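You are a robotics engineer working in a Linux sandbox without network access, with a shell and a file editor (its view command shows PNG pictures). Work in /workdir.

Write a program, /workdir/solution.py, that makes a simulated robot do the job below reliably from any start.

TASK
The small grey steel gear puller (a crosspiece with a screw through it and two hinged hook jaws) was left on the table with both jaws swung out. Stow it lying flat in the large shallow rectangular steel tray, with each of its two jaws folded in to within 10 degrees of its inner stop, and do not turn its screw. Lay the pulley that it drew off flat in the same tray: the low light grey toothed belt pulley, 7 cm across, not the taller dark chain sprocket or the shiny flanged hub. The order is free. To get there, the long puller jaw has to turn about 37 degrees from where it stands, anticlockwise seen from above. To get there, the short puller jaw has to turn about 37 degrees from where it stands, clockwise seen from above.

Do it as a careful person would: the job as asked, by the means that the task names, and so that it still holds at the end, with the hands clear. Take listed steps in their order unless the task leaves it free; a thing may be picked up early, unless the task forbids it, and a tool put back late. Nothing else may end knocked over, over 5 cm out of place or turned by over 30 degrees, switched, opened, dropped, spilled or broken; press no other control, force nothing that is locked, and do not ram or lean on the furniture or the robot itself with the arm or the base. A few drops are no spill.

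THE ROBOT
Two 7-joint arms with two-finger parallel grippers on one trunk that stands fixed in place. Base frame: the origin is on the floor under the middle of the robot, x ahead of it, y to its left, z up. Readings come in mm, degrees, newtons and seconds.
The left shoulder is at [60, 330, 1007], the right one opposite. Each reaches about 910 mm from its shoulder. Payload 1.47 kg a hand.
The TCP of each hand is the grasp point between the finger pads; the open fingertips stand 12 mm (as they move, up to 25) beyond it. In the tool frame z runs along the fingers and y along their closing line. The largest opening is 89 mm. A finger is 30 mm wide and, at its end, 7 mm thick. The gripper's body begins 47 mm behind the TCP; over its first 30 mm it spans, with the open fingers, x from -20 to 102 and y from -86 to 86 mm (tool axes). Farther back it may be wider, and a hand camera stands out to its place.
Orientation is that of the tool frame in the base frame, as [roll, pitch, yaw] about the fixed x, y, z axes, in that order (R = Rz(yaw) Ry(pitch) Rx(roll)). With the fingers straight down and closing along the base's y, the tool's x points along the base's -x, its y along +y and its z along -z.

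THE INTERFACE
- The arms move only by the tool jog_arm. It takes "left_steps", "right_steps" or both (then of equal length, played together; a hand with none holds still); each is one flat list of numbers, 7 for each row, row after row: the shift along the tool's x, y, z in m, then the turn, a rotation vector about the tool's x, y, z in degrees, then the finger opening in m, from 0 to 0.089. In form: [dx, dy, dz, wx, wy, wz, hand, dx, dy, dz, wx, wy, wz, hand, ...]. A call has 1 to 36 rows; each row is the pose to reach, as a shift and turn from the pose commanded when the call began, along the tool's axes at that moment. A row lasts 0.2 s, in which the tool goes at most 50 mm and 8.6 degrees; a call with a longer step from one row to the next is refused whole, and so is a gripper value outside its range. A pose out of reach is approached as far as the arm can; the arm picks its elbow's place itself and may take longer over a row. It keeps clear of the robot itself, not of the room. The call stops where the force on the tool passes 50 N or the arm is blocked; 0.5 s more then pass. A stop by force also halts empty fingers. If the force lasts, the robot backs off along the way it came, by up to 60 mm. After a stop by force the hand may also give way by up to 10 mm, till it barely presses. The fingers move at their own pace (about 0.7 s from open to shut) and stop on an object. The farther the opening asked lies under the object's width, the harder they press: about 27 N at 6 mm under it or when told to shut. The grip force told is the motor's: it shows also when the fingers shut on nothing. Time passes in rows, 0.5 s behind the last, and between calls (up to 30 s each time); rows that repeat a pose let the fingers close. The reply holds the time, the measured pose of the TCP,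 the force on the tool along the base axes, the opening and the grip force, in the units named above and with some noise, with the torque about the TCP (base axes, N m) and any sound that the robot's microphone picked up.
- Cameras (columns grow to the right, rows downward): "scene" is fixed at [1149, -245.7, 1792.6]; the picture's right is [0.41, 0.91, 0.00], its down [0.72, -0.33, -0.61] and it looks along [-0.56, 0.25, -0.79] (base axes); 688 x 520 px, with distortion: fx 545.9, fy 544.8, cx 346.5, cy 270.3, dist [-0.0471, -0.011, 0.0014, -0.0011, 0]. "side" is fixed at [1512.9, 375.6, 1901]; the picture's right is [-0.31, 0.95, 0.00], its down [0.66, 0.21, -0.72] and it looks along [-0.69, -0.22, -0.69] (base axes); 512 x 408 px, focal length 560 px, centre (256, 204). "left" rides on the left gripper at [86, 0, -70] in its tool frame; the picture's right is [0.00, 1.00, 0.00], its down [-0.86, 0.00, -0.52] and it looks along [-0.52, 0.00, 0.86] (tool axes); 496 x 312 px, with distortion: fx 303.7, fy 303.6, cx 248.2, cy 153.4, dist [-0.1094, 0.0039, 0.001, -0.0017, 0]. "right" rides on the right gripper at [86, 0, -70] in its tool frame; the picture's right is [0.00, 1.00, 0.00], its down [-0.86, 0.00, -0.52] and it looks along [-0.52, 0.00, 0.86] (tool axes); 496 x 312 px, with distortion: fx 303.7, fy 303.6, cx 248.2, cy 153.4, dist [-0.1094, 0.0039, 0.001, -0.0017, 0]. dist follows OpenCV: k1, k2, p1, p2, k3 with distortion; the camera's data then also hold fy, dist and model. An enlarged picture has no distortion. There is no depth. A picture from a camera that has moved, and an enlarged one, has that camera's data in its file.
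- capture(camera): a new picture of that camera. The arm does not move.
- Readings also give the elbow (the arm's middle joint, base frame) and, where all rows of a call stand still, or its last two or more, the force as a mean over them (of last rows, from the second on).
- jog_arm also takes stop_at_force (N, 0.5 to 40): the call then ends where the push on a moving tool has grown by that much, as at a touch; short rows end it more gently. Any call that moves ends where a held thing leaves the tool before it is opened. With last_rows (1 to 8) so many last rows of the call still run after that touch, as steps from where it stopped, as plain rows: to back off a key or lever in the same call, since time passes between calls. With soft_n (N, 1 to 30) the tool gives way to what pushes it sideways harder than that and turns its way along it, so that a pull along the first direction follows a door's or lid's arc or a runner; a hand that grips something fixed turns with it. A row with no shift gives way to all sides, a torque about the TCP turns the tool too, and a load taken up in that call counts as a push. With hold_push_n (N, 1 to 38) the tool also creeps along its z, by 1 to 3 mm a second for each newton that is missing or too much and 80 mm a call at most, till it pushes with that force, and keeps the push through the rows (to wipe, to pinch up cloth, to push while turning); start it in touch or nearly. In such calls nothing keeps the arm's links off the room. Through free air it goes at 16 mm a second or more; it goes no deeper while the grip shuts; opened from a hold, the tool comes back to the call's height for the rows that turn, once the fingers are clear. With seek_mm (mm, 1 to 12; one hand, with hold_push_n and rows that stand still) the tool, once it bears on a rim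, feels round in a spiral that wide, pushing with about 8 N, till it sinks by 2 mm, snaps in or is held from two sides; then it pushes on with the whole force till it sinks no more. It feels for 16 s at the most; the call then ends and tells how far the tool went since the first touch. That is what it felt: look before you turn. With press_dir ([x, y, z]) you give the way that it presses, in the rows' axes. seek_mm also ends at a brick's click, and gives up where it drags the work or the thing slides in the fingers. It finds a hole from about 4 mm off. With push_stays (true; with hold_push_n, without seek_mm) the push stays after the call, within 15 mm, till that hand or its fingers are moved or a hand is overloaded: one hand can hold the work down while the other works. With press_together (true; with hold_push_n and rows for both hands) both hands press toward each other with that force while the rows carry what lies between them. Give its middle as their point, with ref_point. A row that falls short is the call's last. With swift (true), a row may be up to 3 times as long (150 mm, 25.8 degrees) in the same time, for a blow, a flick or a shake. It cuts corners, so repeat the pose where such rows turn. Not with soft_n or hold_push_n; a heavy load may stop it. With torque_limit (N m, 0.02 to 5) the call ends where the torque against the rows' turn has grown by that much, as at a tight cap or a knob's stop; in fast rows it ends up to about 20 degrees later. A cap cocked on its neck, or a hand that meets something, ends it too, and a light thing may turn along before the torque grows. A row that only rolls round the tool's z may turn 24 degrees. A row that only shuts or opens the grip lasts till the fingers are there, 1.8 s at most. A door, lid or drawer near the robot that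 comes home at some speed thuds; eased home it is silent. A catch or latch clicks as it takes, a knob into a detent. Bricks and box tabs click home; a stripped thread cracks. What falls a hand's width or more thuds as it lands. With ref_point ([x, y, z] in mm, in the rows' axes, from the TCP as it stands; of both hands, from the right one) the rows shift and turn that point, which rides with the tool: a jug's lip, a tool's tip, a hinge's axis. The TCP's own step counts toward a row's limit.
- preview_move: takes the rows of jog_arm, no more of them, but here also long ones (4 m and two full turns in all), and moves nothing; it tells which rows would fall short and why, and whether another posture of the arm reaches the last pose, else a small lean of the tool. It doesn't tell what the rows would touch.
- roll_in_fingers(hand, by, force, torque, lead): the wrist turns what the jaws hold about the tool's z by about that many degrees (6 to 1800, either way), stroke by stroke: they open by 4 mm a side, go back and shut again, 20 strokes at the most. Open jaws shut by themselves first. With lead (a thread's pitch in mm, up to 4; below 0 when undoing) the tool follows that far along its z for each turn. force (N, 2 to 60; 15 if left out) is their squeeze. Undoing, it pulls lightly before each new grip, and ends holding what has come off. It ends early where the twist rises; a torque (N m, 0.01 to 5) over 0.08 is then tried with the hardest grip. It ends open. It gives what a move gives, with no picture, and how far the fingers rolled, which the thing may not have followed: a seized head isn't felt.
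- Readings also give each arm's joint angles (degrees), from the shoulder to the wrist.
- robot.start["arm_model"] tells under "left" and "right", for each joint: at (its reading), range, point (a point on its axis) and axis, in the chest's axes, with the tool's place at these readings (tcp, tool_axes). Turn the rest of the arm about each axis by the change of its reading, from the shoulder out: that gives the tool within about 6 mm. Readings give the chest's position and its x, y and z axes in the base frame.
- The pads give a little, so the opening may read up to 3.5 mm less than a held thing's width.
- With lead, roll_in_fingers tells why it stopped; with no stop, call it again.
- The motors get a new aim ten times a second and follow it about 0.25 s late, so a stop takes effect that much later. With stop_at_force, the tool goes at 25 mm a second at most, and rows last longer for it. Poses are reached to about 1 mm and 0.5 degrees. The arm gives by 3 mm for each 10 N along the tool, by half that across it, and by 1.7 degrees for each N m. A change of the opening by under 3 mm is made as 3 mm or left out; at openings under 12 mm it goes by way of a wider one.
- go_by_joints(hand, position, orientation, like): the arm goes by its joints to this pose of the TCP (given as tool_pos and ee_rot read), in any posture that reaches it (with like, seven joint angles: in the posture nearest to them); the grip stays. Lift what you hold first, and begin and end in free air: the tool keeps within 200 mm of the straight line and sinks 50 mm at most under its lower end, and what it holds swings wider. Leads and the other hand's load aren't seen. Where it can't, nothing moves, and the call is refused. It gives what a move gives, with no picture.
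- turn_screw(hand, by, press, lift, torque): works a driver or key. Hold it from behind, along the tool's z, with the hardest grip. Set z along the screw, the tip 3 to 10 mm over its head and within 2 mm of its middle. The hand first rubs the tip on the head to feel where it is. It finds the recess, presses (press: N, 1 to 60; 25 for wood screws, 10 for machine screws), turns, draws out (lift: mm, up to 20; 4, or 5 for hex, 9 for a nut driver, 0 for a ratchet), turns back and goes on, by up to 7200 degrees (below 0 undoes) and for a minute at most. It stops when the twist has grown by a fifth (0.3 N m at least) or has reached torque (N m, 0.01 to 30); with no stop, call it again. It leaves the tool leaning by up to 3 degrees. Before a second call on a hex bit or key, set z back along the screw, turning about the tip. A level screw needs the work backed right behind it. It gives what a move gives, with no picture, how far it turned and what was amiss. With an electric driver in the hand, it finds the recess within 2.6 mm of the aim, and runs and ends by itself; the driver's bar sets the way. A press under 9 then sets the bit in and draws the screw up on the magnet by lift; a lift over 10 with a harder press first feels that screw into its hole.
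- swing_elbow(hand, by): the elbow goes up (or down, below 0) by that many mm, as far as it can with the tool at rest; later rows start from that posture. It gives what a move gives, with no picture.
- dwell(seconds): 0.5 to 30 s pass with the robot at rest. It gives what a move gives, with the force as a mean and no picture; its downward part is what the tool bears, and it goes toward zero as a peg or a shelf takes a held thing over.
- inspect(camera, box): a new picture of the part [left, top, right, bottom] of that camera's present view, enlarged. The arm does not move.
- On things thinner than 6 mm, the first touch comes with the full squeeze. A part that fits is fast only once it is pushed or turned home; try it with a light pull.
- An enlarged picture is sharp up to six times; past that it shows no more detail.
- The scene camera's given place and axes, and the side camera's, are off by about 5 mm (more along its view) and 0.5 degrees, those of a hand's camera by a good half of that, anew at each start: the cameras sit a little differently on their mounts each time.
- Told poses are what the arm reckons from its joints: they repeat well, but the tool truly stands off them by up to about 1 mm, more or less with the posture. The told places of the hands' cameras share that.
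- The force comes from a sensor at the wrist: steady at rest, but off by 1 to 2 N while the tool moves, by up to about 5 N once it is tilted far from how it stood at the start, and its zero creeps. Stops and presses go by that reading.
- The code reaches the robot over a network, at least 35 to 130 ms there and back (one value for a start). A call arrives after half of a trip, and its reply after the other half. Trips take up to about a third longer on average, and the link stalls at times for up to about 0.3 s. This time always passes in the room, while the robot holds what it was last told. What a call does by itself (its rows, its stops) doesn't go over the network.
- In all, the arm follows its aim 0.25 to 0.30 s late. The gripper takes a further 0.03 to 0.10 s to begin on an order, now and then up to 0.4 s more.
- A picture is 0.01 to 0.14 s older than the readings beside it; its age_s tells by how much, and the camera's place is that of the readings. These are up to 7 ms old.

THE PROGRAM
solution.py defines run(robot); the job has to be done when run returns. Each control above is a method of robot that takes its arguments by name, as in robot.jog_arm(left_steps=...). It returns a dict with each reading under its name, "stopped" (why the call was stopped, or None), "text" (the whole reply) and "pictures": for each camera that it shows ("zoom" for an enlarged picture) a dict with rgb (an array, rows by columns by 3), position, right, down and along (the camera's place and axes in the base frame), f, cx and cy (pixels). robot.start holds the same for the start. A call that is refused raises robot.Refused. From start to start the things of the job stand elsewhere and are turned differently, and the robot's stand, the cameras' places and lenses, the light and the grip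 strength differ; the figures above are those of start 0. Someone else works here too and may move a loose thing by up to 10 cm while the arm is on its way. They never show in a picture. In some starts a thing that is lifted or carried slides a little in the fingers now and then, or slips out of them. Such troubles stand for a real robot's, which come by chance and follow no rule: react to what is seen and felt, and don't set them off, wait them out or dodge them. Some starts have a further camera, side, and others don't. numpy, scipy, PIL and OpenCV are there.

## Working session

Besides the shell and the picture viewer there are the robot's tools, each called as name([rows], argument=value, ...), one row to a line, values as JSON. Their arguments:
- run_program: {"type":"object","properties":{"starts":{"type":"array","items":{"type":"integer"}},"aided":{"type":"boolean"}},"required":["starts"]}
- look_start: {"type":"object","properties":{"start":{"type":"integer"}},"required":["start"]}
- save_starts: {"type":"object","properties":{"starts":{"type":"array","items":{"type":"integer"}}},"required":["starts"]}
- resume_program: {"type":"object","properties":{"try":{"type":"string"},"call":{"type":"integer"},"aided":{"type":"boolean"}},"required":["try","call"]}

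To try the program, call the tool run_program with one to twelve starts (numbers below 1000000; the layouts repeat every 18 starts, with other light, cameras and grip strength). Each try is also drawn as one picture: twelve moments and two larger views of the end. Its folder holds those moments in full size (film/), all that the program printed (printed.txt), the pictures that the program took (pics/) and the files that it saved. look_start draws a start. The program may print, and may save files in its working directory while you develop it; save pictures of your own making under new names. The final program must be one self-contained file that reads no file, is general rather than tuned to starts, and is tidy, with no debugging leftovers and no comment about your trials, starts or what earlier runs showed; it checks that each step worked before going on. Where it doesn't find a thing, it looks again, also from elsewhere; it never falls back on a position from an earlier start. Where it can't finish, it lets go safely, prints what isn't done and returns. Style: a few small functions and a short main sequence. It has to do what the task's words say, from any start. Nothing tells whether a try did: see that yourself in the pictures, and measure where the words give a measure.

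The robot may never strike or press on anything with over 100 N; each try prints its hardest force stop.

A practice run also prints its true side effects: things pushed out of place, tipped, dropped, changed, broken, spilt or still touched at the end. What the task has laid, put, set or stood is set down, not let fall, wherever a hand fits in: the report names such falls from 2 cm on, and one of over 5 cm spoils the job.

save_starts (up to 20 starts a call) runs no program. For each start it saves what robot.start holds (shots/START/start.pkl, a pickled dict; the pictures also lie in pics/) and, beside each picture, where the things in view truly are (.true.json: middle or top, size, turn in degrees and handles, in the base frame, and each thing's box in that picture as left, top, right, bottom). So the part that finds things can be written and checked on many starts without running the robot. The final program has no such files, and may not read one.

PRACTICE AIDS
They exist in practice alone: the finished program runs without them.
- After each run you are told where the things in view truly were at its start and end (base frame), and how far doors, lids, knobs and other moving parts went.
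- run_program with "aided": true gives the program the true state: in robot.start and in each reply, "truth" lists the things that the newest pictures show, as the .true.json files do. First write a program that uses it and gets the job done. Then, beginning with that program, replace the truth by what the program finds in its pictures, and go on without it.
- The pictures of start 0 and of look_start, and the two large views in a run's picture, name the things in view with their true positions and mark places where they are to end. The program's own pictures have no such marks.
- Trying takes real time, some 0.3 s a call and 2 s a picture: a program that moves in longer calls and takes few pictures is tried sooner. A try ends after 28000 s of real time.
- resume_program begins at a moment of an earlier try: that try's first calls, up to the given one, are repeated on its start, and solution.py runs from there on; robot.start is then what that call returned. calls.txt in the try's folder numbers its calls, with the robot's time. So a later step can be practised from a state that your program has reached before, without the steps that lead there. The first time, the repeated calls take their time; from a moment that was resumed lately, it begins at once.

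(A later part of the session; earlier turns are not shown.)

View /workdir/v/a.png

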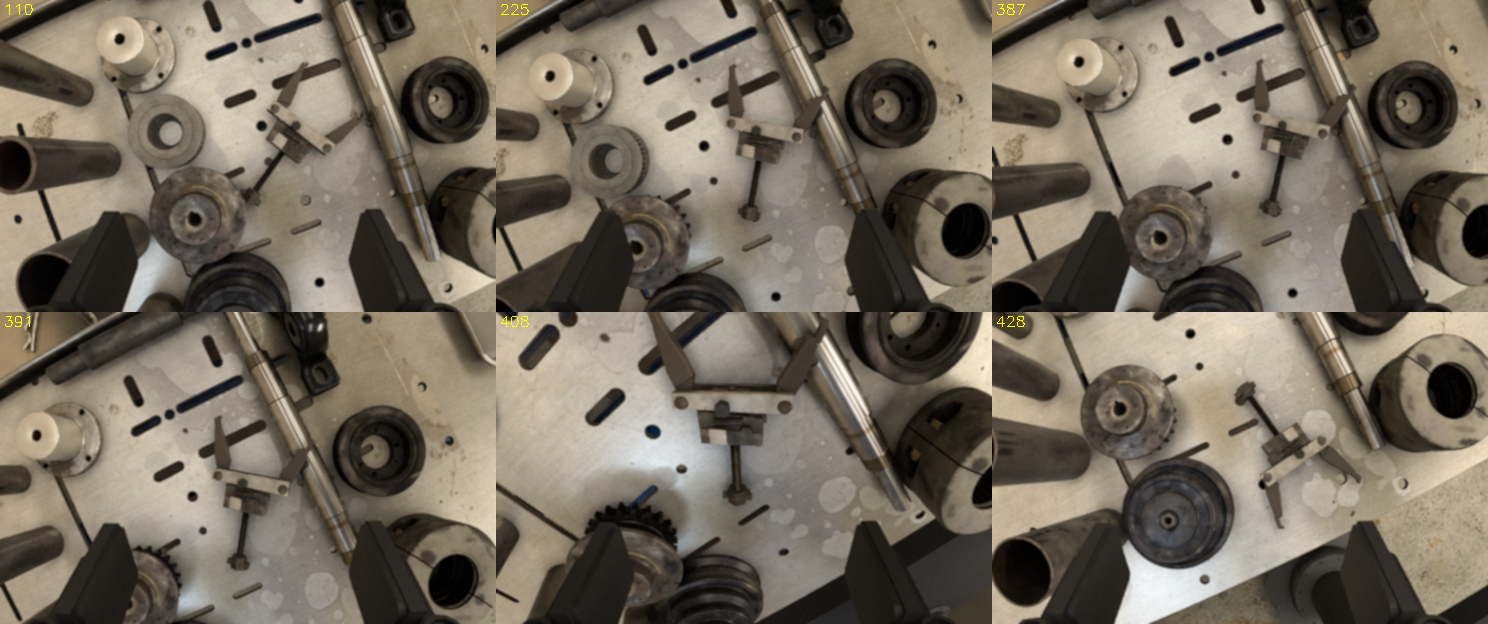

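```bash
cd /workdir; python3 - <<'EOF'
import cv2,glob,numpy as np
ims=[]
for r in sorted(glob.glob('runs/018*'))+sorted(glob.glob('runs/019*')):
    f=sorted(glob.glob(r+'/pics/*.png'))[-3]; im=cv2.imread(f)[:290,70:430]; im=cv2.resize(im,None,fx=0.75,fy=0.75,interpolation=cv2.INTER_AREA)
    cv2.putText(im,r.split('start')[1],(3,14),0,0.5,(0,255,255),1); ims.append(im)
cv2.imwrite('v/ends.png',np.vstack([np.hstack(ims[k:k+6]) for k in range(0,24,6)]))
EOF
cmp solution.py dev/main.py && cmp solution.py runs/019_start1020/solution.py && cmp solution.py runs/018_start1008/solution.py && echo "final file is the one that ran"; cat runs/01[89]*/printed.txt | sort | uniq -c; grep -l slipped runs/01[89]*/printed.txt | wc -l; grep -l 'no longer' runs/01[89]*/printed.txt | wc -l
```

```text
final file is the one that ran
      1 Setback: the puller is no longer where it was
     12 Setback: the puller slipped out of the fingers
      5 Setback: the pulley is no longer where it was
      3 Setback: the pulley slipped out of the fingers
      1 Setback: there is no clear way to the tray
8
5
```

View /workdir/v/ends.png

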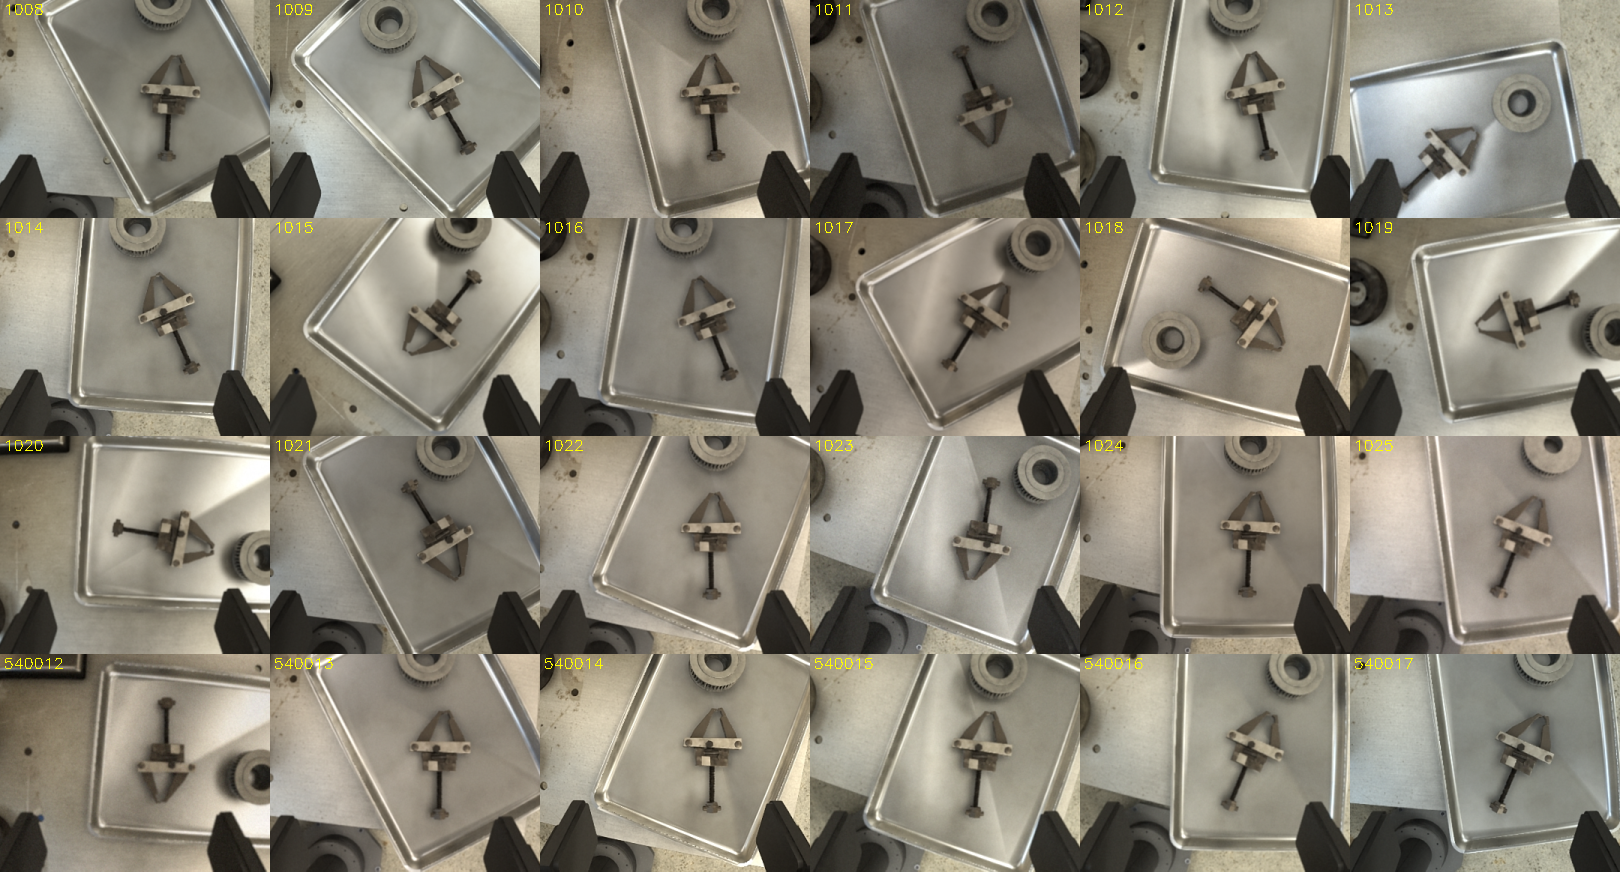

